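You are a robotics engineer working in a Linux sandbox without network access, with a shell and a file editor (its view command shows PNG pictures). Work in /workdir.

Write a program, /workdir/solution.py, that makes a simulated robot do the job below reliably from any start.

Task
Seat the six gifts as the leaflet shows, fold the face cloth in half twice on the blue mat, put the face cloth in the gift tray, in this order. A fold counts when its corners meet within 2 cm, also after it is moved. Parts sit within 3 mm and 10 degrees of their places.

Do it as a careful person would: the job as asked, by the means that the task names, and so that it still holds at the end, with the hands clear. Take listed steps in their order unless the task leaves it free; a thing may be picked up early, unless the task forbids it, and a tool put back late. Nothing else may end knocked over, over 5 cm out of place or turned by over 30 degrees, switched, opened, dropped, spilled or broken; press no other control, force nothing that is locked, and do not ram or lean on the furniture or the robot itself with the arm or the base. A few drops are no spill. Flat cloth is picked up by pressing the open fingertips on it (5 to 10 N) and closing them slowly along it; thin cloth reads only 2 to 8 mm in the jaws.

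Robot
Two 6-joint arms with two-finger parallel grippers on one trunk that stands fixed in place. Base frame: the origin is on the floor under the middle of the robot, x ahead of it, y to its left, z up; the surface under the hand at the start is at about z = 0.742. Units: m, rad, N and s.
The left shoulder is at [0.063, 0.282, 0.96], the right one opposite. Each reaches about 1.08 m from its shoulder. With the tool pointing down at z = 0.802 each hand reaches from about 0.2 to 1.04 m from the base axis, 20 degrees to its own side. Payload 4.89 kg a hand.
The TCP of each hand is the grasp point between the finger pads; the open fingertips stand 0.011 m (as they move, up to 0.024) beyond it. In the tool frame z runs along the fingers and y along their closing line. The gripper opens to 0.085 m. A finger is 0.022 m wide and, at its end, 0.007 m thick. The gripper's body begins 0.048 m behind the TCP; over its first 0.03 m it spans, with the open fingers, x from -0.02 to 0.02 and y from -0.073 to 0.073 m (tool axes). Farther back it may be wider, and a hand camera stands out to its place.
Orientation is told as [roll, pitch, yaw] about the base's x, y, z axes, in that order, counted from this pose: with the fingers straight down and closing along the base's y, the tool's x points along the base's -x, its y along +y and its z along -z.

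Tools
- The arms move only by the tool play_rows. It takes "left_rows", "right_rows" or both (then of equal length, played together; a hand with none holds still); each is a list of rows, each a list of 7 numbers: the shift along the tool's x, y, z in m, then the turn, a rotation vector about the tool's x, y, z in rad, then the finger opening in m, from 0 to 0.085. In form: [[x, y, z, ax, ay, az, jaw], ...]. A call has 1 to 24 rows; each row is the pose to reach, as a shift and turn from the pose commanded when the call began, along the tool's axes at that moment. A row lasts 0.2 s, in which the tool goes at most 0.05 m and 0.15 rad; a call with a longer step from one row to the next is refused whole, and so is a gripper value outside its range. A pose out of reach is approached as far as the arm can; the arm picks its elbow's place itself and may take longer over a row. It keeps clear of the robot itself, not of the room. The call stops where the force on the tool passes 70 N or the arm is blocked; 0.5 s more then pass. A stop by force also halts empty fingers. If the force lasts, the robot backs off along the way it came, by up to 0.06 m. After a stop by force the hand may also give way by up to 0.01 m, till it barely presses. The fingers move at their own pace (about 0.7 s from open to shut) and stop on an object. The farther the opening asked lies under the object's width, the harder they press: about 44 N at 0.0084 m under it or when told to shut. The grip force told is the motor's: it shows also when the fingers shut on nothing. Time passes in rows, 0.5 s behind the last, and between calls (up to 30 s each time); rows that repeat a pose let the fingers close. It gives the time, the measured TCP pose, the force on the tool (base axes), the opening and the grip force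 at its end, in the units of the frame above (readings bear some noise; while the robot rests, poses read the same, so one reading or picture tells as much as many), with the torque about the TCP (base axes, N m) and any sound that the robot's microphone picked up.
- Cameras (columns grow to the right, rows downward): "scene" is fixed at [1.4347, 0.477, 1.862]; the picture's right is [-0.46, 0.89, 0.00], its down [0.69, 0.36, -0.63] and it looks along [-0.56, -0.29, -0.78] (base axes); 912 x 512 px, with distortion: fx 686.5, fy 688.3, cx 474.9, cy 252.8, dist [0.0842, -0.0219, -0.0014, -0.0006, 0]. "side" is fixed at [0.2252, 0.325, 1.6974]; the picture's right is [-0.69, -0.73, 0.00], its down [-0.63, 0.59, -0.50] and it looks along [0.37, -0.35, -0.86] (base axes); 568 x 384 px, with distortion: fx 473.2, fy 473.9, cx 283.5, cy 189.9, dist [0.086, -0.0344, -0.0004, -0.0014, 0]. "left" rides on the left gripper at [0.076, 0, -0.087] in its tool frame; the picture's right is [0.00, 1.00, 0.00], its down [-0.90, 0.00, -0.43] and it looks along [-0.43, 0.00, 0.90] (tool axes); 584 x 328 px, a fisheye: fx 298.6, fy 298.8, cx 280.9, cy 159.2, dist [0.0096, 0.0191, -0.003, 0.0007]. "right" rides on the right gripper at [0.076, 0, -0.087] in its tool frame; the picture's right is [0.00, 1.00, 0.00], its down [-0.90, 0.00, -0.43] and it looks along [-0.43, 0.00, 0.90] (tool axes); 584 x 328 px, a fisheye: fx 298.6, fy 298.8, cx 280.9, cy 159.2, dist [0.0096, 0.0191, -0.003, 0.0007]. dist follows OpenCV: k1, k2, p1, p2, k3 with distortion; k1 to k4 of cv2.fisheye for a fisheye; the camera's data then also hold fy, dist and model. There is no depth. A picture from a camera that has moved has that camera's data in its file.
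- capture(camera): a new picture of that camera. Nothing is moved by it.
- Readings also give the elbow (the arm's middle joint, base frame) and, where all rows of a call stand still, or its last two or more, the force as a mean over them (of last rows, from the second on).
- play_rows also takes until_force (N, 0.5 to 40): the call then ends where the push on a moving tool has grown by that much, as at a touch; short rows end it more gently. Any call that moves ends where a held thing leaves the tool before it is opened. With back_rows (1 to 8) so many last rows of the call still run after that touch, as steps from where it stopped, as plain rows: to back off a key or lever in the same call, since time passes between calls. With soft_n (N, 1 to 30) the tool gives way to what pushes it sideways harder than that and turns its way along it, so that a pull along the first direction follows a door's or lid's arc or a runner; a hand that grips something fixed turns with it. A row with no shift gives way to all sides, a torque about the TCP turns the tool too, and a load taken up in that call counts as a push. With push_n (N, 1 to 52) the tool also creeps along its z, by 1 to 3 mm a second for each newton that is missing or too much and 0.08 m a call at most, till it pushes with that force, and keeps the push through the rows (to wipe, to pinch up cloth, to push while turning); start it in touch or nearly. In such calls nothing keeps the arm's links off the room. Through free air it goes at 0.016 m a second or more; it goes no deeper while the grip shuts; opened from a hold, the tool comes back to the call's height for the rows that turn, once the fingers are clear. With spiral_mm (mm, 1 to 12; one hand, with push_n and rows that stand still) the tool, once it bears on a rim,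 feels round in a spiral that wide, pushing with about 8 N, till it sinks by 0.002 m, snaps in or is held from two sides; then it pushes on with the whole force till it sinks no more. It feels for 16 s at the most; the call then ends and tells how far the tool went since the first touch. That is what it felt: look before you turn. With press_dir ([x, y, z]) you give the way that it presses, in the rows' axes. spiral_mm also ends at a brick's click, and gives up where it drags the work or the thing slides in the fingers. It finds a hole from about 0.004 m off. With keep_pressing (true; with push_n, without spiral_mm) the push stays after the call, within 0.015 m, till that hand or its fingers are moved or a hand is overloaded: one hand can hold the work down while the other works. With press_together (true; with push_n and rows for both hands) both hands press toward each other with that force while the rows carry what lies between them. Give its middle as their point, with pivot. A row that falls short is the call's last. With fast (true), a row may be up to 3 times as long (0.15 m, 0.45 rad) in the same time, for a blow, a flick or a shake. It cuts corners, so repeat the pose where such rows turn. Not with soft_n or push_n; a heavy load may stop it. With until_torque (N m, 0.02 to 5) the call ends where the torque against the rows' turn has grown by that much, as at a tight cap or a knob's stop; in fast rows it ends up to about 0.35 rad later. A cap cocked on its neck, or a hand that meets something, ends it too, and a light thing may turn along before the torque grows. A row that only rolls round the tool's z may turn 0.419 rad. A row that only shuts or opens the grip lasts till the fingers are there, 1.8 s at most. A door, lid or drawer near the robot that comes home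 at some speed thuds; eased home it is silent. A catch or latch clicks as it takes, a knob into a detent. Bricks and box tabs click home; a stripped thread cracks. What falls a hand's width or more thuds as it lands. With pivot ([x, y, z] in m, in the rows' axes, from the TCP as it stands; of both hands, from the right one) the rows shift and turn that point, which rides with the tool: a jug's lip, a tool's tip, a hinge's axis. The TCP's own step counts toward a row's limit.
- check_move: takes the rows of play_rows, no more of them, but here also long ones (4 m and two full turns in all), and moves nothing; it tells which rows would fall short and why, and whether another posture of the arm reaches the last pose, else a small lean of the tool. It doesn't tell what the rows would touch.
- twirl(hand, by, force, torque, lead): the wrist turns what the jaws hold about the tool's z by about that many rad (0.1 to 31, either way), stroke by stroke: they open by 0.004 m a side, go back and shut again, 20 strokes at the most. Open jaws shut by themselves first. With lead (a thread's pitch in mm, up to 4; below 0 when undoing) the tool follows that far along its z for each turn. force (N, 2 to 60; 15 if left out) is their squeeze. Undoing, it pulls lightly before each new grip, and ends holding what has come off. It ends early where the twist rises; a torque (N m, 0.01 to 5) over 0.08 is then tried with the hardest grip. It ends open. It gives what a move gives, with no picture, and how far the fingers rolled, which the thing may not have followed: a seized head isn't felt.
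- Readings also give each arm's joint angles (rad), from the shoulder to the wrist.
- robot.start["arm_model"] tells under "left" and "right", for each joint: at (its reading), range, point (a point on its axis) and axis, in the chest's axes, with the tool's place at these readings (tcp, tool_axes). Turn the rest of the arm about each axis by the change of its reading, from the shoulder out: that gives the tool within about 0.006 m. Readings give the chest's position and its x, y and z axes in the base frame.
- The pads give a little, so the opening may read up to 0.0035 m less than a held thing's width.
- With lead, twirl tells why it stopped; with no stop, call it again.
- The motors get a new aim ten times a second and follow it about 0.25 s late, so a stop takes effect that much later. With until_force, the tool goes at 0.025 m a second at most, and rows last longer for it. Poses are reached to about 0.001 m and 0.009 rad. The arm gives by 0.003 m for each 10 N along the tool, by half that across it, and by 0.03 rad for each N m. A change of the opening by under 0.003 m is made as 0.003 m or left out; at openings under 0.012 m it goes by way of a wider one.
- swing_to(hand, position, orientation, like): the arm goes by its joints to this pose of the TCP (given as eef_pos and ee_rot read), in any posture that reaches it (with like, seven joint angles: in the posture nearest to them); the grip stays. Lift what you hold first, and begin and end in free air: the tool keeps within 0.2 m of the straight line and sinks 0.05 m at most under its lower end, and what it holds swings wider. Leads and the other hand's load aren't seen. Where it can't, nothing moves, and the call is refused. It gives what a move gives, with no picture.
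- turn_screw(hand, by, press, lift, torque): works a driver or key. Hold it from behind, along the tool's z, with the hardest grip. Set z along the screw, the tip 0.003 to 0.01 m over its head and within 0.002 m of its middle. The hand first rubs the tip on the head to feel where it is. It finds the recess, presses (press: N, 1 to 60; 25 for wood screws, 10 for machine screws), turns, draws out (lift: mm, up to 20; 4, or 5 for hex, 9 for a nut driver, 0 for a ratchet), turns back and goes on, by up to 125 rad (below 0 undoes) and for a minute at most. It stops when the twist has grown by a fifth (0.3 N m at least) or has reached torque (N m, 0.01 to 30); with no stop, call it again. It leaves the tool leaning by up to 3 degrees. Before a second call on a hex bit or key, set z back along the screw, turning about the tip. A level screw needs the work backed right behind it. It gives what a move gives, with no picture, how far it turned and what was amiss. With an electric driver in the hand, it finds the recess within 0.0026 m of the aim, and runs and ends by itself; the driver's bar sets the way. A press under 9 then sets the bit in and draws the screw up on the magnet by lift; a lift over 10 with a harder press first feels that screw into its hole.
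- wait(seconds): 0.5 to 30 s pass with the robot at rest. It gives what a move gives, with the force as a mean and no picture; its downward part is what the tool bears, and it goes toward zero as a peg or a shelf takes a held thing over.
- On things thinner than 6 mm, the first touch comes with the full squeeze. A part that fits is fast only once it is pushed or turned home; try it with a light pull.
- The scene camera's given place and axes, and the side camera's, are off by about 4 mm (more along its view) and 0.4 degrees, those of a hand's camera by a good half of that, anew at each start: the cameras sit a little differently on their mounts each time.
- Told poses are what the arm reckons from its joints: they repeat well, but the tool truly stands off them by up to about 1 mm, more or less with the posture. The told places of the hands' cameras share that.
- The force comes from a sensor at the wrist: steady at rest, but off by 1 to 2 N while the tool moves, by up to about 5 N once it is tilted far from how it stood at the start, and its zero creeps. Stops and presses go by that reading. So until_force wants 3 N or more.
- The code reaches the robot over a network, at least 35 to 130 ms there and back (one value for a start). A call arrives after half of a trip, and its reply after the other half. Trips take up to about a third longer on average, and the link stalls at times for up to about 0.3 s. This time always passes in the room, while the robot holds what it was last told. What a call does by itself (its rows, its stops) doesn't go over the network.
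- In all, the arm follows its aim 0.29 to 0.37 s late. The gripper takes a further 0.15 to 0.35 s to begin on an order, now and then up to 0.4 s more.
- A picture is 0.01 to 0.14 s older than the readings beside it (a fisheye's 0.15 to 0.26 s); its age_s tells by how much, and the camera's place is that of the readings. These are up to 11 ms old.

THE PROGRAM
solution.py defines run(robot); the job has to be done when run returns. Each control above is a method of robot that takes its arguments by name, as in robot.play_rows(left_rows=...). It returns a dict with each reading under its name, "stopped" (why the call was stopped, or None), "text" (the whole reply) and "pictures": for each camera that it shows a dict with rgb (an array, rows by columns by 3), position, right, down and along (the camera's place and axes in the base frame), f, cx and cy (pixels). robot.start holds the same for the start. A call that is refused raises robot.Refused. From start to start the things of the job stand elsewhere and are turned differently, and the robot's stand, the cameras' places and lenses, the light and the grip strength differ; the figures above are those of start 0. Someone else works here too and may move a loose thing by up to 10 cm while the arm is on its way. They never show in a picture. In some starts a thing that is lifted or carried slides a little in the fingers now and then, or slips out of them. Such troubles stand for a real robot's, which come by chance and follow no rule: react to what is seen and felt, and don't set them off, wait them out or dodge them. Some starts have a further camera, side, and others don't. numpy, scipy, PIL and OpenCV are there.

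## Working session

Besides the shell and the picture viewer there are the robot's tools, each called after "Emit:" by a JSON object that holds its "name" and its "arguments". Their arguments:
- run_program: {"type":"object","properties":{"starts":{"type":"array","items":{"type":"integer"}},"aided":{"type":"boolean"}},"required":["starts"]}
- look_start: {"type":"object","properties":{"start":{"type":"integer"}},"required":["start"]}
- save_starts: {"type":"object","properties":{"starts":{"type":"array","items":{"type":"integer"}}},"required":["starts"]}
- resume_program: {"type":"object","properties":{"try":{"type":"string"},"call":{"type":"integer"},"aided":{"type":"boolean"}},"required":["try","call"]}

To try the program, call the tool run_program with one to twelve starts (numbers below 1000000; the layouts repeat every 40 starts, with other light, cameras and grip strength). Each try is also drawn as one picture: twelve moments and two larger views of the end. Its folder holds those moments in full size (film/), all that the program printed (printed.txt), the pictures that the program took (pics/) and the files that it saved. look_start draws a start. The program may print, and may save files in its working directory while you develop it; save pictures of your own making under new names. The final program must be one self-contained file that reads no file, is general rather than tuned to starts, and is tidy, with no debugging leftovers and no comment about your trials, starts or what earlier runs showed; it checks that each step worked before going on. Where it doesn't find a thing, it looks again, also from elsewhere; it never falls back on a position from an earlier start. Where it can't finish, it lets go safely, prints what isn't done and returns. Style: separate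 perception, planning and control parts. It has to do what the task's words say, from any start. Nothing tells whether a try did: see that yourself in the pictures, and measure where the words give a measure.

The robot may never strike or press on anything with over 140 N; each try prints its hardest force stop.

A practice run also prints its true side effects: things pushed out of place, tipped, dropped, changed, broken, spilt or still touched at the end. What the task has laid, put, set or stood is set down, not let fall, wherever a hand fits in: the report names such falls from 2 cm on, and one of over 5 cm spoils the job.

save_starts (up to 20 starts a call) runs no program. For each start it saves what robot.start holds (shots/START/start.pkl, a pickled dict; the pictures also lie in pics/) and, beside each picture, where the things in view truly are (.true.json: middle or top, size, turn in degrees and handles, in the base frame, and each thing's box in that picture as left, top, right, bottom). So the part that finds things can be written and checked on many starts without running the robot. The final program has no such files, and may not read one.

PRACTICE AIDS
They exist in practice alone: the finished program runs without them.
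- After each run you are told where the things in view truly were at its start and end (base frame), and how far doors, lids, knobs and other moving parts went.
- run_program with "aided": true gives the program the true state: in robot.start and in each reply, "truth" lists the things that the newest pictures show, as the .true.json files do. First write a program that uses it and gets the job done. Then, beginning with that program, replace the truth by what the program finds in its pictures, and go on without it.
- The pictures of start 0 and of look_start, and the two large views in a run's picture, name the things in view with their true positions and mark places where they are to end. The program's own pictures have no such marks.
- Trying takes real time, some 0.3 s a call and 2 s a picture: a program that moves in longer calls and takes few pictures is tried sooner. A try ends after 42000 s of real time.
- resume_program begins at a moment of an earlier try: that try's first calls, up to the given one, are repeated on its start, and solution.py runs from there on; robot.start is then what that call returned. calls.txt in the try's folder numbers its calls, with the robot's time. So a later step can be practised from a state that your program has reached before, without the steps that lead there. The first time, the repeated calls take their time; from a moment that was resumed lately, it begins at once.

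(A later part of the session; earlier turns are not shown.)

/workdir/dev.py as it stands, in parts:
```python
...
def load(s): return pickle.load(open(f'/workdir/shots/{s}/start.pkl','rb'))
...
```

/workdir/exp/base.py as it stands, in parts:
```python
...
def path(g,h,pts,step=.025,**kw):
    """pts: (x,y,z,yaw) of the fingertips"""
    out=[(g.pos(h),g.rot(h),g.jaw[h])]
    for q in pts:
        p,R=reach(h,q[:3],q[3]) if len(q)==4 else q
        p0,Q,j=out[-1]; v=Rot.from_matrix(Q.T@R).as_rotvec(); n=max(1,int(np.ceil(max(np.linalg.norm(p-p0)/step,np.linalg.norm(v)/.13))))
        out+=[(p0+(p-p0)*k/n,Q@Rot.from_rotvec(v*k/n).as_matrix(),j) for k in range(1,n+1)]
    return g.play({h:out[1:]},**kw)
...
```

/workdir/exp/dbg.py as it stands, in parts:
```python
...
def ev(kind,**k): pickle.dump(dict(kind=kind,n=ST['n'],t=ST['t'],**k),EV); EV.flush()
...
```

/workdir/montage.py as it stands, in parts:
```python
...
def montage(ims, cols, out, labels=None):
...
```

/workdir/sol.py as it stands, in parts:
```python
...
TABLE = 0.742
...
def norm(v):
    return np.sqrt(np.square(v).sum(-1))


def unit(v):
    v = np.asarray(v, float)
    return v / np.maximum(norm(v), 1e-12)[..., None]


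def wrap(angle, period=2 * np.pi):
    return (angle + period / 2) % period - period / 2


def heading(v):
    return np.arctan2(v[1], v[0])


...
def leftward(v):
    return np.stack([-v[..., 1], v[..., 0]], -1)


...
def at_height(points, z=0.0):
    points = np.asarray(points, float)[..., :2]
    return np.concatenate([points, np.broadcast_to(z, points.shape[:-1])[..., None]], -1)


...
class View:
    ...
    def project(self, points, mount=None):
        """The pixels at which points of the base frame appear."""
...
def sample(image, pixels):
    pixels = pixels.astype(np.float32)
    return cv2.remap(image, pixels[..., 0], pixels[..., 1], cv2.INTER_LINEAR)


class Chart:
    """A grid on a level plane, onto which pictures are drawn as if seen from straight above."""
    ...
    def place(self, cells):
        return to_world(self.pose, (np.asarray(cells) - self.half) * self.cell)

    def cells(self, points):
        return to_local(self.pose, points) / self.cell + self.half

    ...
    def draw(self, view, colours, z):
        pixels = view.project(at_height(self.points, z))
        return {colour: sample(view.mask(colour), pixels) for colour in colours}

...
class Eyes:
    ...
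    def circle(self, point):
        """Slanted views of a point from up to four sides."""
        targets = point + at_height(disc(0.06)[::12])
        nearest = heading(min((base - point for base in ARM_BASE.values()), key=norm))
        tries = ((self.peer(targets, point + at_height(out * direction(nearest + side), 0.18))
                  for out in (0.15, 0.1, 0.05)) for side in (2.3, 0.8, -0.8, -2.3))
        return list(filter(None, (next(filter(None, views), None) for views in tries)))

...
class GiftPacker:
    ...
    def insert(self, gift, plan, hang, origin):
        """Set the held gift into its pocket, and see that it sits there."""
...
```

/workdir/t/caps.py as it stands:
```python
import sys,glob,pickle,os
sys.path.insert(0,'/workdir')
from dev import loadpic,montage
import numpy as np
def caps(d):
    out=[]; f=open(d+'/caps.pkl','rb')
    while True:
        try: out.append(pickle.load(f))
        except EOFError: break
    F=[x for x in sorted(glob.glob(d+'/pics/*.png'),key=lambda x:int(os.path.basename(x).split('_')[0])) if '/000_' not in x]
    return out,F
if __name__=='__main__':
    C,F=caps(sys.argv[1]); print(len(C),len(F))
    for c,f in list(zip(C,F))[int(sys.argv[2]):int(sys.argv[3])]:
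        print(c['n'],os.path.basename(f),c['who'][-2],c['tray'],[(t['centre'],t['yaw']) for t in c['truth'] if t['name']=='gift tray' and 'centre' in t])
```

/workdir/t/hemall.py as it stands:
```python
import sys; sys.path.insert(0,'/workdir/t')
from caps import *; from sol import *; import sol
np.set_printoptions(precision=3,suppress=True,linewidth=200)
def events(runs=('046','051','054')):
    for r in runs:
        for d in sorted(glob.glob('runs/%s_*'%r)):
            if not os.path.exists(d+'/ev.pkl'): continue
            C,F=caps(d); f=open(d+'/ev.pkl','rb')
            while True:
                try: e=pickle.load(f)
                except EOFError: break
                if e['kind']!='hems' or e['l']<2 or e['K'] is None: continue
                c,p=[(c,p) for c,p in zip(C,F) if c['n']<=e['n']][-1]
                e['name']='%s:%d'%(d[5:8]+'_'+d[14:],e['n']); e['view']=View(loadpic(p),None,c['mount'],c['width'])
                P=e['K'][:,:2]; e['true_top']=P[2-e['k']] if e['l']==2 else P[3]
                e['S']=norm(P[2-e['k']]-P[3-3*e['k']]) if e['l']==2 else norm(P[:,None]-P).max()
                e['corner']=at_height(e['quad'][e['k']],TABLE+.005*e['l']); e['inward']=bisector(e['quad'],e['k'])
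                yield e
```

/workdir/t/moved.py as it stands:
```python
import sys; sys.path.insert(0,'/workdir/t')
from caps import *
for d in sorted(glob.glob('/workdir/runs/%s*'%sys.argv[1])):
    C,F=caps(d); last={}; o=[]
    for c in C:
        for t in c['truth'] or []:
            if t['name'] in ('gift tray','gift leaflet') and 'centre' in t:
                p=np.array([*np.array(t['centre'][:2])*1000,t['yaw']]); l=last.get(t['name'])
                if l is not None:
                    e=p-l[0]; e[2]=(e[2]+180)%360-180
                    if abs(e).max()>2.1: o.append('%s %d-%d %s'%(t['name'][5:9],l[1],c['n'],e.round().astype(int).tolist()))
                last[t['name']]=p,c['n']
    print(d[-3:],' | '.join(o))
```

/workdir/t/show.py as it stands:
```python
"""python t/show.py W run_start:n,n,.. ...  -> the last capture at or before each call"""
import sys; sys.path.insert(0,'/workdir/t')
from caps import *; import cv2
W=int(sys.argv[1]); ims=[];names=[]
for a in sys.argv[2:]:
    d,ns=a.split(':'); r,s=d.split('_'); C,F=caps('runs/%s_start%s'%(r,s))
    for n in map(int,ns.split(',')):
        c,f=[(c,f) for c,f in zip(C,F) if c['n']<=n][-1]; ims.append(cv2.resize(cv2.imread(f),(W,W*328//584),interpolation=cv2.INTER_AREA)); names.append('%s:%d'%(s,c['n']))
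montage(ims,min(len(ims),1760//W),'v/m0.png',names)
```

```bash
cd /workdir; python cl.py 057 | cut -c1-240; grep -h -A1 "END" runs/057_*/log.txt | grep gap | tr '\n' ' '; python t/moved.py 057 | cut -c1-200
```

```text
400:  .26p .54p .45pp .68pg 1.u6
  [223] sl 0.0 0.0ss .53 F1m[11 7] F1s[7 -4]s .26
    [260] F2 u [0 6 0 -20] v [0 -1 0 -17] z [5 12 18 27] S30.5 n
    [271] F2 u [0 13 10 -6] v [0 5 16 5] z [3 9 12 26] S19.4 <271 its corners lie 25 mm apart> .30p .30p .46p .59pp .80gg 1.u6
  [350] sl 0.0 0.0ss .55 F1m[14 -2] F1s[9 -11] n F1s[9 -9]s .28
    [399] F2 u [0 8 11 -4] v [0 -9 -16 -9] z [8 12 16 21] S19.8s .25
    [416] END u [0 8 12 7] v [0 -6 -11 -1] z [15 19 20 43] S16.1
  DONE 0.25 0.786 gin -13
   real 2132
401:  .27p .43pp .42pp .29p .62pp .74gg .04 <212 the face cloth has moved> 1.u6
  [219] sl 0.0 0.0ss .54 F1m[15 -4] F1s[8 -11] n F1s[7 -4]s .28
    [268] F2 u [0 6 10 -3] v [0 -6 -6 0] z [3 7 14 27] S14.9s .26
    [286] END u [0 2 0 -15] v [0 -3 5 11] z [14 19 26 27] S21.6 top err [1 3] outer err [5 9]  n
    [296] END u [0 4 2 -14] v [0 -3 6 17] z [11 16 22 24] S26.9 top err [0 2] outer err [-1 -10]  n
    [306] END u [0 0 0 -11] v [0 -2 5 17] z [8 14 21 24] S21.4 top err [2 2] outer err [1 -12] 
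  DONE 0.27 0.778 gin -14
   real 1622
402:  .24p .48pp .62pp .46pp .60pp 1.u5
  [193] sl 0.0 0.0ss .54 F1m[11 3] F1s[13 -1]s .27
    [228] F2 u [0 11 12 1] v [0 0 -2 -2] z [4 10 18 26] S12.4s .26
    [245] END u [0 11 6 -8] v [0 -2 3 7] z [7 11 20 27] S21.1 n
    [255] END u [0 12 7 -7] v [0 -3 3 9] z [7 11 19 23] S22.6 top err [1 1] outer err [1 -6]  n
    [271] END u [0 12 8 -6] v [0 -3 1 10] z [7 10 19 23] S21.8
  DONE 0.27 0.775 rgin -8
   real 1497
403:  .25p .39pp .49pp .41pg .97u11ss 1.u6
  [193] sl 0.0 0.0ss .53 F1m[7 1] F1s[8 0]s .28
    [235] F2 u [0 8 9 -7] v [0 0 2 3] z [3 9 15 20] S15.5s .25
    [251] END u [0 5 1 -9] v [0 6 12 17] z [7 13 23 34] S18.8
  DONE 0.25 0.79 mgin -16
   real 1445
404:  .25p .48p .51p .46p <161 slip> .43p .47g .55pp .47pp .61pp .90gg 1.u5
  [260] sl 0.0 0.0ss .55 F1m[12 10] n F1m[11 0] F1s[9 3]s .27
    [314] F2 u [0 9 7 -3] v [0 3 5 5] z [3 9 16 24] S11.4s .26
    [334] END u [0 6 8 -5] v [0 6 6 8] z [7 11 20 24] S13.2
  DONE 0.26 0.778 gin -14
   real 1885
406:  .26p .52pp .61pp .91u29ss .98u15ss 1.u6
  [196] sl 0.0 0.0ss .53 F1m[22 6] F1s[17 -14] n F1s[7 -3]s .28
    [245] F2 u [0 7 12 1] v [0 -3 -4 3] z [3 10 15 24] S12.5s .27
    [264] END u [0 10 17 6] v [0 0 0 6] z [7 17 21 43] S17.1 top err [3 4] outer err [-12 -3] 
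  DONE 0.26 0.789 gin -18
   real 1420
407:  .25p .50pp 1.u5
  [178] sl 0.15 0.0ss .53 F1m[11 7] F1s[9 -1]s .27
    [213] F2 u [0 9 2 -7] v [0 -2 4 2] z [3 8 18 24] S16.5s .24
    [231] END u [0 3 1 -12] v [0 5 13 12] z [11 16 25 34] S17.1 top err [-1 3] outer err [12 8]  n
    [241] END u [0 3 2 -11] v [0 6 13 17] z [7 11 17 27] S20.2 top err [13 -2] outer err [2 1] 
  DONE 0.25 0.781 rgin -9
   real 1125
408:  .26p .47pp .56pg .80gg .78gg 1.u4
  [207] sl 0.0 0.0ss .54 F1m[19 -8] n F1m[14 1] F1s[10 -14] n F1s[11 -2]s .27
    [266] F2 u [0 10 10 -5] v [0 -2 3 4] z [3 7 11 25] S16.2s .26
    [282] END u [0 11 12 1] v [0 -1 3 5] z [7 8 13 30] S12.6 top err [1 2] outer err [-11 2] 
  DONE 0.26 0.784 gin -14
   real 1503
409:  .24p .47pp .96u10ss 1.u16ss 1.u5
  [180] sl 0.0 0.0ss .54 F1m[11 3] n F1m[12 0] F1s[13 -1]s .27
    [228] F2 u [0 14 11 -5] v [0 2 1 2] z [3 11 16 25] S19.1s .26
    [245] END u [0 11 8 -6] v [0 6 8 7] z [8 15 20 29] S16.1
  DONE 0.26 0.788 gin -11
   real 1296
410:  .25p .59pp 1.u7
  [230] sl 0.15 0.0ss .54 F1m[14 17] n F1m[12 9] F1s[16 -7] n F1s[12 -2]s .27
    [287] F2 u [0 13 10 7] v [0 -3 0 -9] z [3 7 14 23] S13.0 n
    [297] F2 u [0 10 6 1] v [0 -1 2 -5] z [3 8 14 24] S10.4s .26
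    [314] END u [0 8 9 -1] v [0 1 5 1] z [10 13 20 29] S10.3 top err [0 0] outer err [-9 -2] 
  DONE 0.25 0.782 rgin -7
   real 1247
411:  .25p .51pp .66pp 1.u7
  [210] sl 0.0 0.0ss .53 F1m[11 4] F1s[11 -1]s .27
    [249] F2 u [0 11 14 1] v [0 -2 3 -3] z [3 7 12 28] S14.8s .25
    [267] END u [0 10 16 2] v [0 0 5 1] z [7 8 19 29] S16.6
  DONE 0.24 0.783 gin -18
   real 1308
412:  .24p .49pp .50pp .55pp .51pp .55pp .59pp .51pp .35pp .48pp .38pp .34pp .50pp .89gg 1.u6
  [396] sl 0.0 0.0ss .54 F1m[9 3] F1s[17 -2]s .28
    [431] F2 u [0 16 7 -13] v [0 0 0 -15] z [3 8 14 23] S33.2 n
    [441] F2 u [0 18 10 -9] v [0 3 4 -8] z [3 8 14 23] S28.8 n
    [451] F2 u [0 18 14 -4] v [0 4 6 -5] z [3 7 13 24] S23.8 <451 its corners lie 25 mm apart> .30p .39pg .98u20ss 1.u7
  [505] sl 0.0 0.0ss .54 F1m[8 6] n F1m[7 2] F1s[14 -1]s .27
    [552] F2 u [0 15 9 -5] v [0 -1 2 -1] z [4 9 17 21] S20.0 <552 its corners lie 21 mm apart> .29p .40pg .63pp 1.u8
  [606] sl 0.0 0.0ss .53 F1m[11 7] n F1m[13 1] F1s[11 -1]s .27
    [653] F2 u [0 9 12 0] v [0 -1 1 4] z [3 8 14 26] S12.0s .25
    [670] END u [0 4 11 5] v [0 6 14 5] z [10 21 31 49] S17.8 top err [1 -1] outer err [-19 -7] 
  DONE 0.24 0.798 gin -19
   real 4095
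[416 t1012]    gap 9 [306 t710]    gap 17 [271 t636]    gap 14 [251 t646]    gap 17 [334 t821]    gap 14 [264 t666]    gap 8 [241 t578]    gap 4 [282 t695]    gap 1 [245 t608]    gap 17 [314 t715]    gap 2 [267 t676]    gap 17 [670 t1700]    gap 15 400 
401 
402 tray 81-87 [3, 0, -1]
403 tray 84-91 [-7, -1, -1]
404 
406 tray 81-88 [2, -3, 0] | tray 96-103 [-3, 1, -3]
407 tray 123-130 [-8, 2, -3]
408 tray 36-43 [-3, -3, 0]
409 tray 73-80 [-2, 3, -2] | tray 89-95 [3, 1, -1]
410 
411 tray 117-124 [-8, 1, 0]
412 
```

```bash
cd /workdir && python t/show.py 440 057_401:268,286,296,306 057_402:228,245,255,271 057_407:213,231,241 057_403:251 057_400:416 057_406:264 057_412:670 057_410:314
```

```text
(no output)
```

View /workdir/v/m0.png

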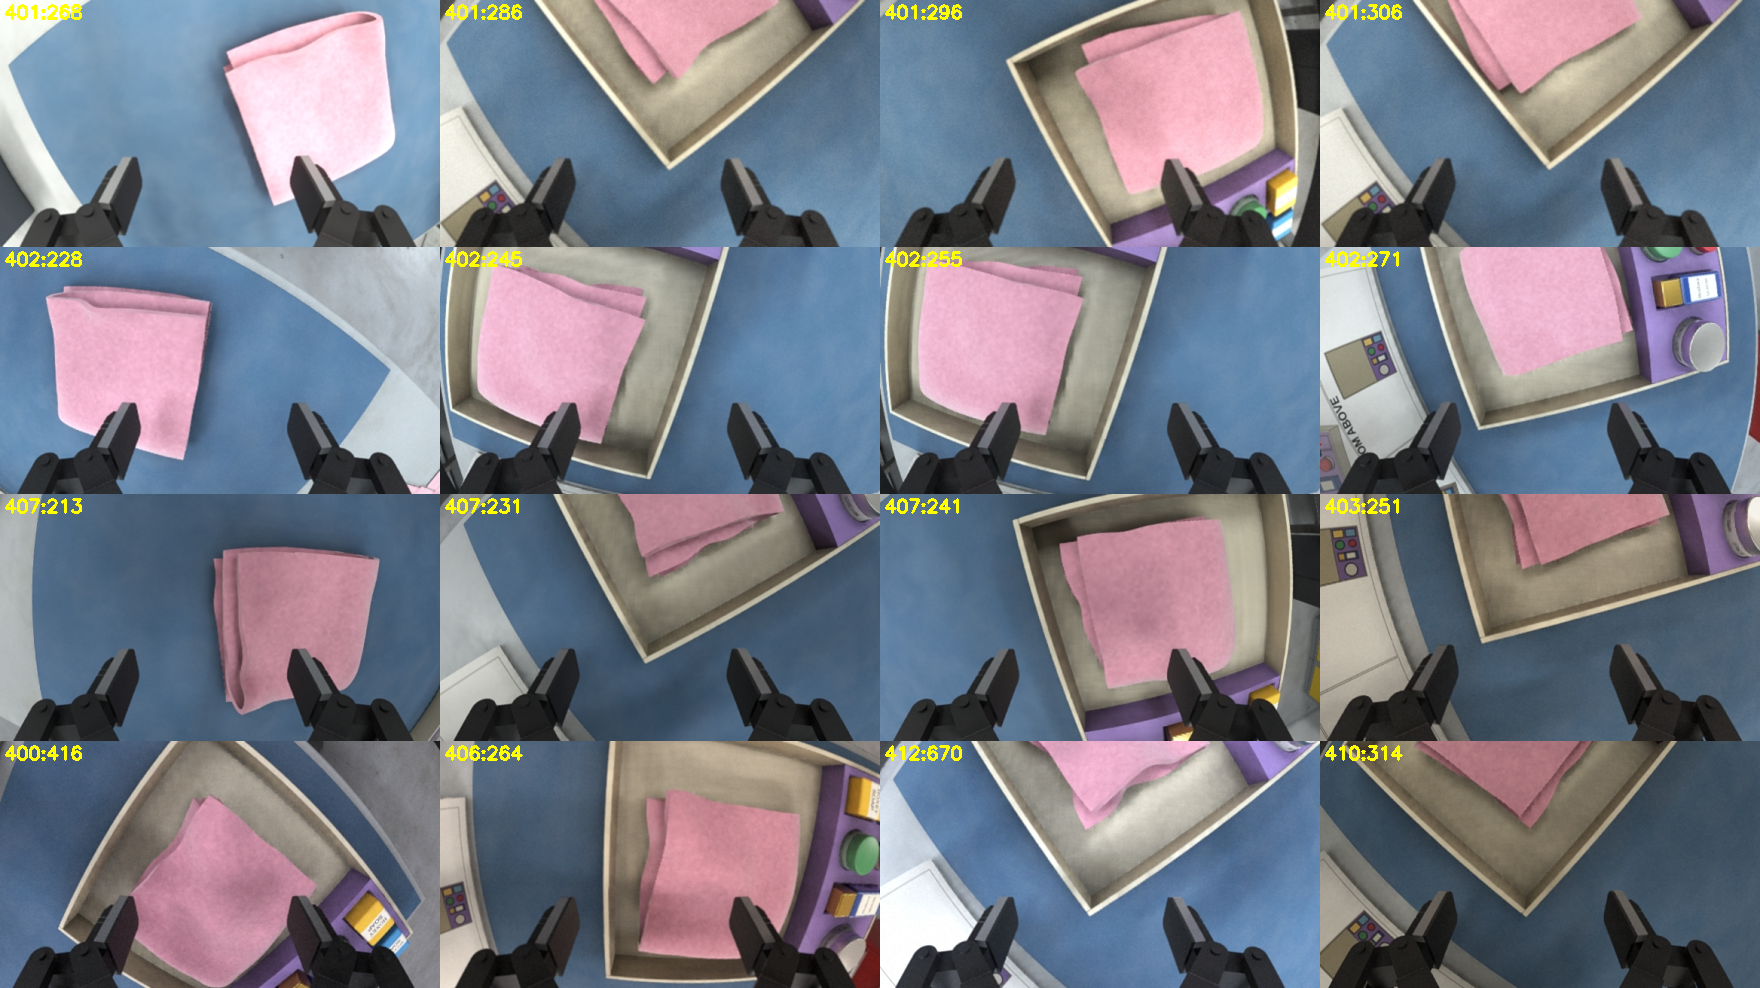

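```bash
cd /workdir && cat > t/carry.py <<'EOF'
import sys; sys.path.insert(0,'/workdir/t')
from caps import *; from sol import *
mm=lambda a:(np.array(a)*1000).round().astype(int)
def evs(d):
    f=open(d+'/ev.pkl','rb')
    while True:
        try: yield pickle.load(f)
        except EOFError: return
def uv(q):
    u,v=unit(q[0]-q[3]+q[1]-q[2]),q[0]-q[1]; s=np.sign(leftward(u)@v); return np.array([u,leftward(u)*s]).T,s
if __name__=='__main__':
  D=[]
  for d in sorted(sum([glob.glob('runs/%s_*'%r) for r in sys.argv[1:]],[])):
    for e in evs(d):
        if e['kind']=='hems' and e['l']==4: f2=e
        if e['kind']=='END':
            (B0,s),(B1,_)=uv(f2['quad']),uv(e['quad']); P0,P1=e['K0'][:,:2],e['K1'][:,:2]
            a,b=(P0-P0[0])@B0,(P1-P1[0])@B1; q0,q=f2['quad'],e['quad']; D.append(b-a)
            ang=lambda q:round(np.degrees(np.arccos(unit(q[1]-q[0])@unit(q[3]-q[0]))))
            print(d[-3:],e['n'],'s%+d'%s,'sl%.2f'%e['slant'],'turn%4d'%np.degrees(wrap(heading(B1[:,0])-heading(B0[:,0]))),'rot%3d'%np.degrees(wrap(heading(B1[:,0])-heading(uv(e['exp'])[0][:,0]))*s),'w',e['w'],'grip',mm((e['tk'][0][:2]-P0[0])@B0),'du',mm(b-a)[1:,0],'dv',mm(b-a)[1:,1],'z',mm(e['K1'][:,2]-TABLE),'ang',ang(q0),ang(q))
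  print(mm(np.mean(D,0)).T,mm(np.std(D,0)).T)
EOF
python t/carry.py 051 054 057; cat exp/k2.py
```

```text
202 216 s-1 sl0.00 turn -23 rot  1 w [9.9] grip [-10 -19] du [-6 -8 -9] dv [5 7 8] z [13 17 27 32] ang 86 86
202 381 s-1 sl0.00 turn -22 rot  4 w [8.5] grip [ -8 -11] du [ 2 -4 -3] dv [ 0  9 12] z [ 7 15 22 33] ang 88 90
222 555 s-1 sl0.30 turn  -7 rot  1 w [9.2] grip [ -6 -14] du [-1  2  0] dv [ 4 -4  0] z [ 7 12 18 24] ang 85 83
241 259 s-1 sl0.00 turn  -5 rot  1 w [12.4] grip [ -6 -21] du [2 0 7] dv [-1  0 -3] z [ 7 15 23 29] ang 87 93
241 371 s-1 sl0.00 turn  -5 rot  2 w [11.2] grip [ -5 -17] du [-4 -6 -6] dv [1 6 9] z [10 14 22 34] ang 92 87
241 619 s-1 sl0.00 turn  -7 rot  3 w [10.4] grip [ -2 -26] du [-5 -8 -7] dv [ 2 11 13] z [15 18 28 33] ang 88 89
244 612 s+1 sl0.00 turn   2 rot  0 w [10.1] grip [-10 -19] du [-5 -3 -4] dv [2 4 8] z [ 7  9 20 26] ang 91 88
255 450 s+1 sl0.00 turn   2 rot  4 w [9.5] grip [ -4 -17] du [-1 -9 -7] dv [-2 11 11] z [ 7 20 24 32] ang 88 86
255 586 s+1 sl0.00 turn  -2 rot  2 w [11.2] grip [-11 -17] du [0 1 1] dv [4 5 4] z [ 7  9 21 26] ang 90 84
259 246 s-1 sl0.30 turn  -3 rot  0 w [10.9] grip [-10 -12] du [-9 -5 -7] dv [11  7 12] z [ 7 11 16 24] ang 87 84
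259 470 s-1 sl0.00 turn  -1 rot  0 w [9.7] grip [ -3 -20] du [-6 -2 -1] dv [9 7 6] z [ 7 12 17 24] ang 91 83
332 395 s-1 sl0.00 turn   6 rot -1 w [9.3] grip [ -7 -20] du [-6 -5  0] dv [6 7 3] z [ 7 13 19 26] ang 92 89
332 628 s+1 sl0.00 turn  18 rot  0 w [9.6] grip [-11 -12] du [7 1 3] dv [-3  3  3] z [ 7 11 16 24] ang 88 91
341 237 s-1 sl0.15 turn  -3 rot  6 w [10.4] grip [ -9 -17] du [0 3 2] dv [-2 -3  1] z [ 7 11 16 27] ang 90 85
341 480 s+1 sl0.00 turn   4 rot -3 w [9.1] grip [ -9 -19] du [ 2 14 15] dv [0 0 1] z [10 10 23 29] ang 87 92
342 305 s-1 sl0.30 turn  -9 rot  3 w [9.9] grip [ -9 -17] du [ -9 -11  -8] dv [ 6 11 13] z [ 7 21 35 41] ang 86 91
345 460 s-1 sl0.00 turn -25 rot 10 w [9.1] grip [ -9 -18] du [-10  -5 -19] dv [ 8  9 31] z [ 7 12 25 26] ang 85 86
351 232 s-1 sl0.00 turn   8 rot -4 w [11.2] grip [ -9 -19] du [-1  0  3] dv [7 7 5] z [ 7 10 16 30] ang 92 86
351 458 s-1 sl0.00 turn  -3 rot  4 w [10.0] grip [ -5 -18] du [-4 -8 -5] dv [ 8 12 12] z [ 8 14 20 31] ang 85 87
400 414 s-1 sl0.00 turn  -5 rot  0 w [11.5] grip [-12 -18] du [ 0  1 11] dv [3 6 7] z [15 19 20 43] ang 86 92
401 284 s+1 sl0.00 turn   0 rot -2 w [10.4] grip [ -9 -20] du [ -5 -11 -12] dv [ 3 11 11] z [14 19 26 27] ang 89 87
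402 243 s-1 sl0.00 turn -25 rot  3 w [8.8] grip [ -8 -20] du [ 0 -6 -9] dv [-2  5  9] z [ 7 11 20 27] ang 89 86
403 249 s+1 sl0.00 turn   8 rot  9 w [8.8] grip [-10 -17] du [-4 -7 -2] dv [ 7 10 14] z [ 7 13 23 34] ang 86 88
404 332 s+1 sl0.00 turn   5 rot  4 w [9.6] grip [-10 -14] du [-3  0 -3] dv [3 1 3] z [ 7 11 20 24] ang 90 85
406 262 s-1 sl0.00 turn  -3 rot  1 w [9.6] grip [ -8 -16] du [3 5 5] dv [3 4 3] z [ 7 17 21 43] ang 89 92
407 229 s-1 sl0.00 turn -26 rot  5 w [9.9] grip [ -9 -14] du [-6  0 -5] dv [ 7  9 10] z [11 16 25 34] ang 85 85
408 280 s-1 sl0.00 turn  -3 rot  2 w [10.0] grip [ -9 -16] du [1 2 6] dv [1 0 1] z [ 7  8 13 30] ang 88 89
409 243 s-1 sl0.00 turn -36 rot  1 w [9.1] grip [ -6 -17] du [-4 -3 -1] dv [4 7 4] z [ 8 15 20 29] ang 88 89
410 312 s-1 sl0.00 turn -16 rot -2 w [10.8] grip [ -8 -16] du [-2  3 -2] dv [2 3 6] z [10 13 20 29] ang 90 92
411 265 s-1 sl0.00 turn -12 rot  1 w [8.4] grip [ -5 -16] du [0 2 2] dv [2 2 4] z [ 7  8 19 29] ang 89 93
412 668 s-1 sl0.15 turn -34 rot  4 w [9.3] grip [ -7 -16] du [-5 -1  5] dv [ 7 13  2] z [10 21 31 49] ang 92 86
[[ 0 -3 -2 -2]
 [ 0  3  6  7]] [[0 4 5 7]
 [0 3 4 6]]
def d_grip(q,V):
    way=unit(unit(q[1]-q[0])+unit(q[3]-q[0])); d=V['d']; p=q[0]+d*way; o0=min(OPEN,2*(d+.011)+.008); h=heading(way)+np.pi/2
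    K=[Knot(at_height(p+V.get('adv',0)*t*way,TABLE-V.get('press',.0015)),h,o0+(V.get('last',.02)-o0)*t,0.,False) for t in np.linspace(0,1,16)]
    return Stroke('scoop',[K[0]._replace(point=at_height(p,CLOTH_HOVER)),*K,K[-1]._replace(opening=V.get('shut',0.),point=K[-1].point+UP*.001)]),way
def d_stroke(q,place,V):
    g,w=d_grip(q,V); h=g.take[-1]._replace(loose=True); g2,w2=d_grip(place,V); last=g2.take[-1]._replace(loose=True)
    up=[h._replace(point=h.point+at_height(r*w,z)) for r,z in V.get('up',((0.012,0.05),(0.05,0.12),(0.09,0.19)))]
    down=[last._replace(point=last.point+at_height(r*w2,V.get('end',.006)+z)) for r,z in V.get('down',((0.1,0.19),(0.1,0.14),(0.05,0.08),(0.015,0.03),(0,0)))]
    over=[h._replace(point=up[-1].point+t*(down[0].point-up[-1].point),heading=h.heading+t*wrap(last.heading-h.heading)) for t in (1/3,2/3)]
    op=down[-1]._replace(opening=OPEN)
    return g._replace(lead=up+over+down,leave=[op,op._replace(point=op.point+UP*.08)])
_v=v_stroke; _g=v_grip
v_stroke=lambda q,p,V:(d_stroke if 'd' in V else _v)(q,p,V)
v_grip=lambda q,V:d_grip(q,V)[0] if 'd' in V else _g(q,V)
```

```bash
cd /workdir && cat > t/mc.py <<'EOF'
import sys; sys.path.insert(0,'/workdir/t')
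from carry import *
A=[];D=[]
for d in sorted(glob.glob('runs/05[147]_*')):
    for e in evs(d):
        if e['kind']=='hems' and e['l']==4: f2=e
        if e['kind']=='END' and '345' not in d:
            (B0,s),(B1,_)=uv(f2['quad']),uv(e['quad']); P0,P1=e['K0'][:,:2],e['K1'][:,:2]
            a,b=(P0-P0[0])@B0,(P1-P1[0])@B1; A.append(a*1e3); D.append((b-a)*1e3)
A,D=np.array(A),np.array(D); np.set_printoptions(precision=1,suppress=True)
print('F2 mean',A.mean(0).T,'sd',A.std(0).T); print('END mean',(A+D).mean(0).T,'sd',(A+D).std(0).T)
S=lambda P:norm(P[...,:,None,:]-P[...,None,:,:]).max((-1,-2))
def rate(sh,k=1):
    a=A.mean(0)+k*(A-A.mean(0))+sh; E=a[:,None]+D[None]; return S(a).mean(),(S(a)>20).mean()*100,S(E).mean(),(S(E)>20).mean()*100,(S(E)>17).mean()*100,S(a+D).max()
res=[]
for lead in (-2,0,2):
  for vs in (0,-3):
    for vm in (-3,0,3):
      for tu in (-2,0,2,4):
        for tv in (0,-3,-6):
            sh=np.array([[0,0],[lead,vs],[tu-lead,tv+vm],[tu,tv]]); res.append((rate(sh),rate(sh,.6),(lead,vs,vm,tu,tv)))
print(np.array(rate(0)),np.array(rate(0,.6)))
for r in sorted(res,key=lambda r:r[0][4]+r[0][3])[:8]: print(np.array(r[0]),np.array(r[1]),r[2])
X=A[:,1:].reshape(len(A),-1); Y=D[:,1:].reshape(len(A),-1); print((np.corrcoef(X.T,Y.T)[:6,6:]*10).round())
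EOF
python t/mc.py; grep -h -B1 -A3 "nudge" runs/057_start40[127]/log.txt | grep -E "END|nudge" | cut -c1-140 | tail -16
```

```text
F2 mean [[ 0.   9.7 10.  -1.2]
 [ 0.  -1.7 -1.  -1.5]] sd [[0.  2.  3.5 3.3]
 [0.  3.7 4.8 3.6]]
END mean [[ 0.   7.4  7.9 -2.2]
 [ 0.   1.6  4.7  5. ]] sd [[0.  3.7 5.2 6.2]
 [0.  3.9 5.4 5.2]]
[14.1  0.  16.2 18.3 39.6 21.6] [12.6  0.  15.3 12.  28.7 21.9]
[15.2  6.7 15.6 13.  30.4 19.3] [13.6  0.  14.5  8.7 20.7 19.9] (2, 0, 3, 2, -6)
[15.3  6.7 15.5 11.9 32.  19.6] [13.7  0.  14.5  7.1 20.4 21.7] (2, 0, 3, 4, -6)
[14.7  6.7 15.6 13.7 30.9 20. ] [13.1  0.  14.6 10.3 22.1 20.7] (2, 0, 0, 2, -3)
[15.4  6.7 15.7 11.7 33.8 19.6] [13.8  0.  14.7  5.9 22.  21.7] (0, 0, 3, 2, -6)
[15.2  6.7 15.7 12.3 33.2 19.3] [13.6  0.  14.7  7.6 22.8 19.9] (0, 0, 3, 0, -6)
[15.6  6.7 15.7 14.  31.7 20.6] [14.1  0.  14.6  9.1 22.8 20.8] (2, 0, 0, 2, -6)
[14.9  6.7 15.7 12.8 33.1 19.6] [13.5  0.  14.6  8.6 22.9 21.7] (2, 0, 0, 4, -3)
[14.5  0.  15.8 13.7 32.8 20. ] [13.   0.  14.7  9.9 22.1 20.7] (2, 0, 3, 2, -3)
[[-2. -2. -2.  1. -1.  0.]
 [ 3. -4.  0. -1. -1. -1.]
 [ 0. -1. -4.  2. -2.  1.]
 [ 0.  0.  2. -3. -1. -2.]
 [-2. -1. -2.  0. -2.  1.]
 [ 2. -0.  1.  1.  1. -2.]]
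[242 t573]    nudge [16 -1] 0.0
[286 t678]    END u [  0   2   0 -15] v [ 0 -3  5 11] z [14 19 26 27] top err [1 3] outer err [5 9] SPREAD 21.6
[286 t678]    nudge [  9 -13] 0.0
[296 t693]    END u [  0   4   2 -14] v [ 0 -3  6 17] z [11 16 22 24] top err [0 2] outer err [ -1 -10] SPREAD 26.9
[296 t693]    nudge [-13 -10] 0.0
[306 t710]    END u [  0   0   0 -11] v [ 0 -2  5 17] z [ 8 14 21 24] top err [2 2] outer err [  1 -12] SPREAD 21.4
[245 t596]    END u [ 0 11  6 -8] v [ 0 -2  3  7] z [ 7 11 20 27] top err [1 0] outer err [ 2 -5] SPREAD 21.1
[245 t596]    nudge [-1 14] 0.0
[255 t614]    END u [ 0 12  7 -7] v [ 0 -3  3  9] z [ 7 11 19 23] top err [1 1] outer err [ 1 -6] SPREAD 22.6
[255 t614]    nudge [-4 14] 0.0
[271 t636]    END u [ 0 12  8 -6] v [ 0 -3  1 10] z [ 7 10 19 23] top err [1 1] outer err [-3 -2] SPREAD 21.8
[231 t562]    END u [  0   3   1 -12] v [ 0  5 13 12] z [11 16 25 34] top err [-1  3] outer err [12  8] SPREAD 17.1
[231 t562]    nudge [ 19 -17] 0.0
[241 t578]    END u [  0   3   2 -11] v [ 0  6 13 17] z [ 7 11 17 27] top err [13 -2] outer err [2 1] SPREAD 20.2
```

```bash
cd /workdir; cat > t/tips.py <<'EOF'
import sys; sys.path.insert(0,'/workdir/t')
from hemall import *
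def jutting(view,corner,inward):
    chart=Chart((*corner[:2],inward),(0.1,0.07),0.0004)
    pink=ndimage.binary_opening(chart.draw(view,['pink'],corner[2])['pink']>0.5,iterations=2)
    depth=ndimage.gaussian_filter1d(np.float32(np.where(pink.any(1),pink.argmax(1),pink.shape[1])),1.5)
    rows,_=find_peaks(-depth,prominence=0.0006/chart.cell)
    return chart.place(np.stack([depth[rows],rows],1)),chart,pink
if __name__=='__main__':
  ims=[];names=[]
  for e in events(('051','054','057')):
    if e['l']<5 or '345' in e['name']: continue
    v=e['view']; T,ch,pink=jutting(v,e['corner'],e['inward']); P=e['K'][:,:2]; top=e['hems'][1]
    pile=np.vstack([T,top]); est=norm(pile[:,None]-pile).max()
    print(e['name'],'S %.0f est %.0f old %.0f'%(e['S']*1e3,est*1e3,norm(e['hems'][0]-top)*1e3),[(int(norm(P-t).argmin()),round(norm(P-t).min()*1e3)) for t in T],end=' | ')
    im=np.uint8(sample(v.rgb,v.project(at_height(ch.points,e['corner'][2])))[...,::-1]).copy()
    im[pink^ndimage.binary_erosion(pink)]=(0,0,0)
    for p,c in zip(ch.cells(P),((255,0,0),(255,255,0),(0,255,0),(0,255,255))): cv2.circle(im,tuple(np.int32(p)),3,c,-1)
    for p in ch.cells(pile): cv2.circle(im,tuple(np.int32(p)),6,(0,0,255),1)
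    ims.append(im[:,60:235]); names.append(e['name'][4:])
  montage(ims,10,'v/m0.png',names)
EOF
python t/tips.py
```

```text
051_202:218 S 11 est 12 old 14 [(2, 1)] | 051_202:230 S 16 est 56 old 57 [(2, 1)] | 051_202:383 S 13 est 9 old 12 [(2, 1)] | 051_202:395 S 19 est 0 old 15 [] | 051_222:557 S 15 est 13 old 14 [(2, 1)] | 051_222:569 S 17 est 18 old 19 [(2, 1)] | 051_222:579 S 17 est 16 old 17 [(2, 1)] | 051_222:589 S 17 est 16 old 17 [(2, 1)] | 051_222:599 S 17 est 17 old 18 [(2, 1)] | 051_241:261 S 14 est 3 old 6 [(1, 2)] | 051_241:274 S 16 est 7 old 12 [(2, 2)] | 051_241:374 S 15 est 12 old 13 [(2, 1)] | 051_241:388 S 17 est 17 old 18 [(2, 1)] | 051_241:399 S 19 est 15 old 16 [(2, 2)] | 051_241:409 S 19 est 15 old 16 [(2, 1)] | 051_241:621 S 15 est 17 old 18 [(1, 1), (3, 1)] | 051_241:634 S 18 est 17 old 15 [(2, 1), (3, 1)] | 051_244:614 S 8 est 8 old 9 [(2, 1)] | 051_255:452 S 20 est 19 old 20 [(2, 1), (1, 1)] | 051_255:588 S 10 est 11 old 11 [(1, 1)] | 051_255:600 S 14 est 14 old 16 [(1, 0)] | 051_255:610 S 14 est 13 old 15 [(1, 1)] | 051_259:248 S 12 est 9 old 13 [(2, 1)] | 051_259:261 S 16 est 17 old 18 [(2, 1)] | 051_259:272 S 13 est 15 old 16 [(2, 0)] | 051_259:472 S 14 est 11 old 13 [(2, 1)] | 051_259:491 S 13 est 0 old 9 [] | 054_332:397 S 6 est 2 old 5 [(2, 1)] | 054_332:630 S 19 est 14 old 20 [(2, 1)] | 054_332:641 S 21 est 15 old 20 [(2, 1)] | 054_341:239 S 15 est 15 old 16 [(2, 1)] | 054_341:482 S 16 est 4 old 3 [(2, 1)] | 054_342:308 S 15 est 33 old 23 [(1, 0), (2, 1)] | 054_342:319 S 16 est 14 old 16 [(1, 2), (2, 1)] | 054_351:234 S 13 est 50 old 15 [(2, 36), (2, 2)] | 054_351:460 S 13 est 10 old 13 [(2, 2)] | 057_400:416 S 16 est 10 old 9 [(2, 1), (3, 1)] | 057_401:286 S 22 est 17 old 21 [(3, 1), (2, 1)] | 057_401:296 S 27 est 20 old 20 [(3, 0), (2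, 0)] | 057_401:306 S 21 est 15 old 17 [(3, 1), (2, 1)] | 057_402:245 S 21 est 21 old 20 [(1, 0), (2, 1), (3, 1)] | 057_402:255 S 23 est 20 old 20 [(1, 2), (2, 1), (3, 1)] | 057_402:271 S 22 est 1 old 14 [(3, 1)] | 057_403:251 S 19 est 12 old 17 [(2, 0)] | 057_404:334 S 13 est 13 old 14 [(1, 1)] | 057_406:264 S 17 est 15 old 8 [(2, 1), (3, 1)] | 057_407:231 S 17 est 18 old 29 [(1, 1), (2, 1)] | 057_407:241 S 20 est 1 old 4 [(2, 1)] | 057_408:282 S 13 est 10 old 1 [(2, 1)] | 057_409:245 S 16 est 16 old 17 [(2, 1)] | 057_410:314 S 10 est 11 old 2 [(2, 1)] | 057_411:267 S 17 est 13 old 17 [(2, 1)] | 057_412:670 S 18 est 10 old 15 [(2, 1)] | 
```

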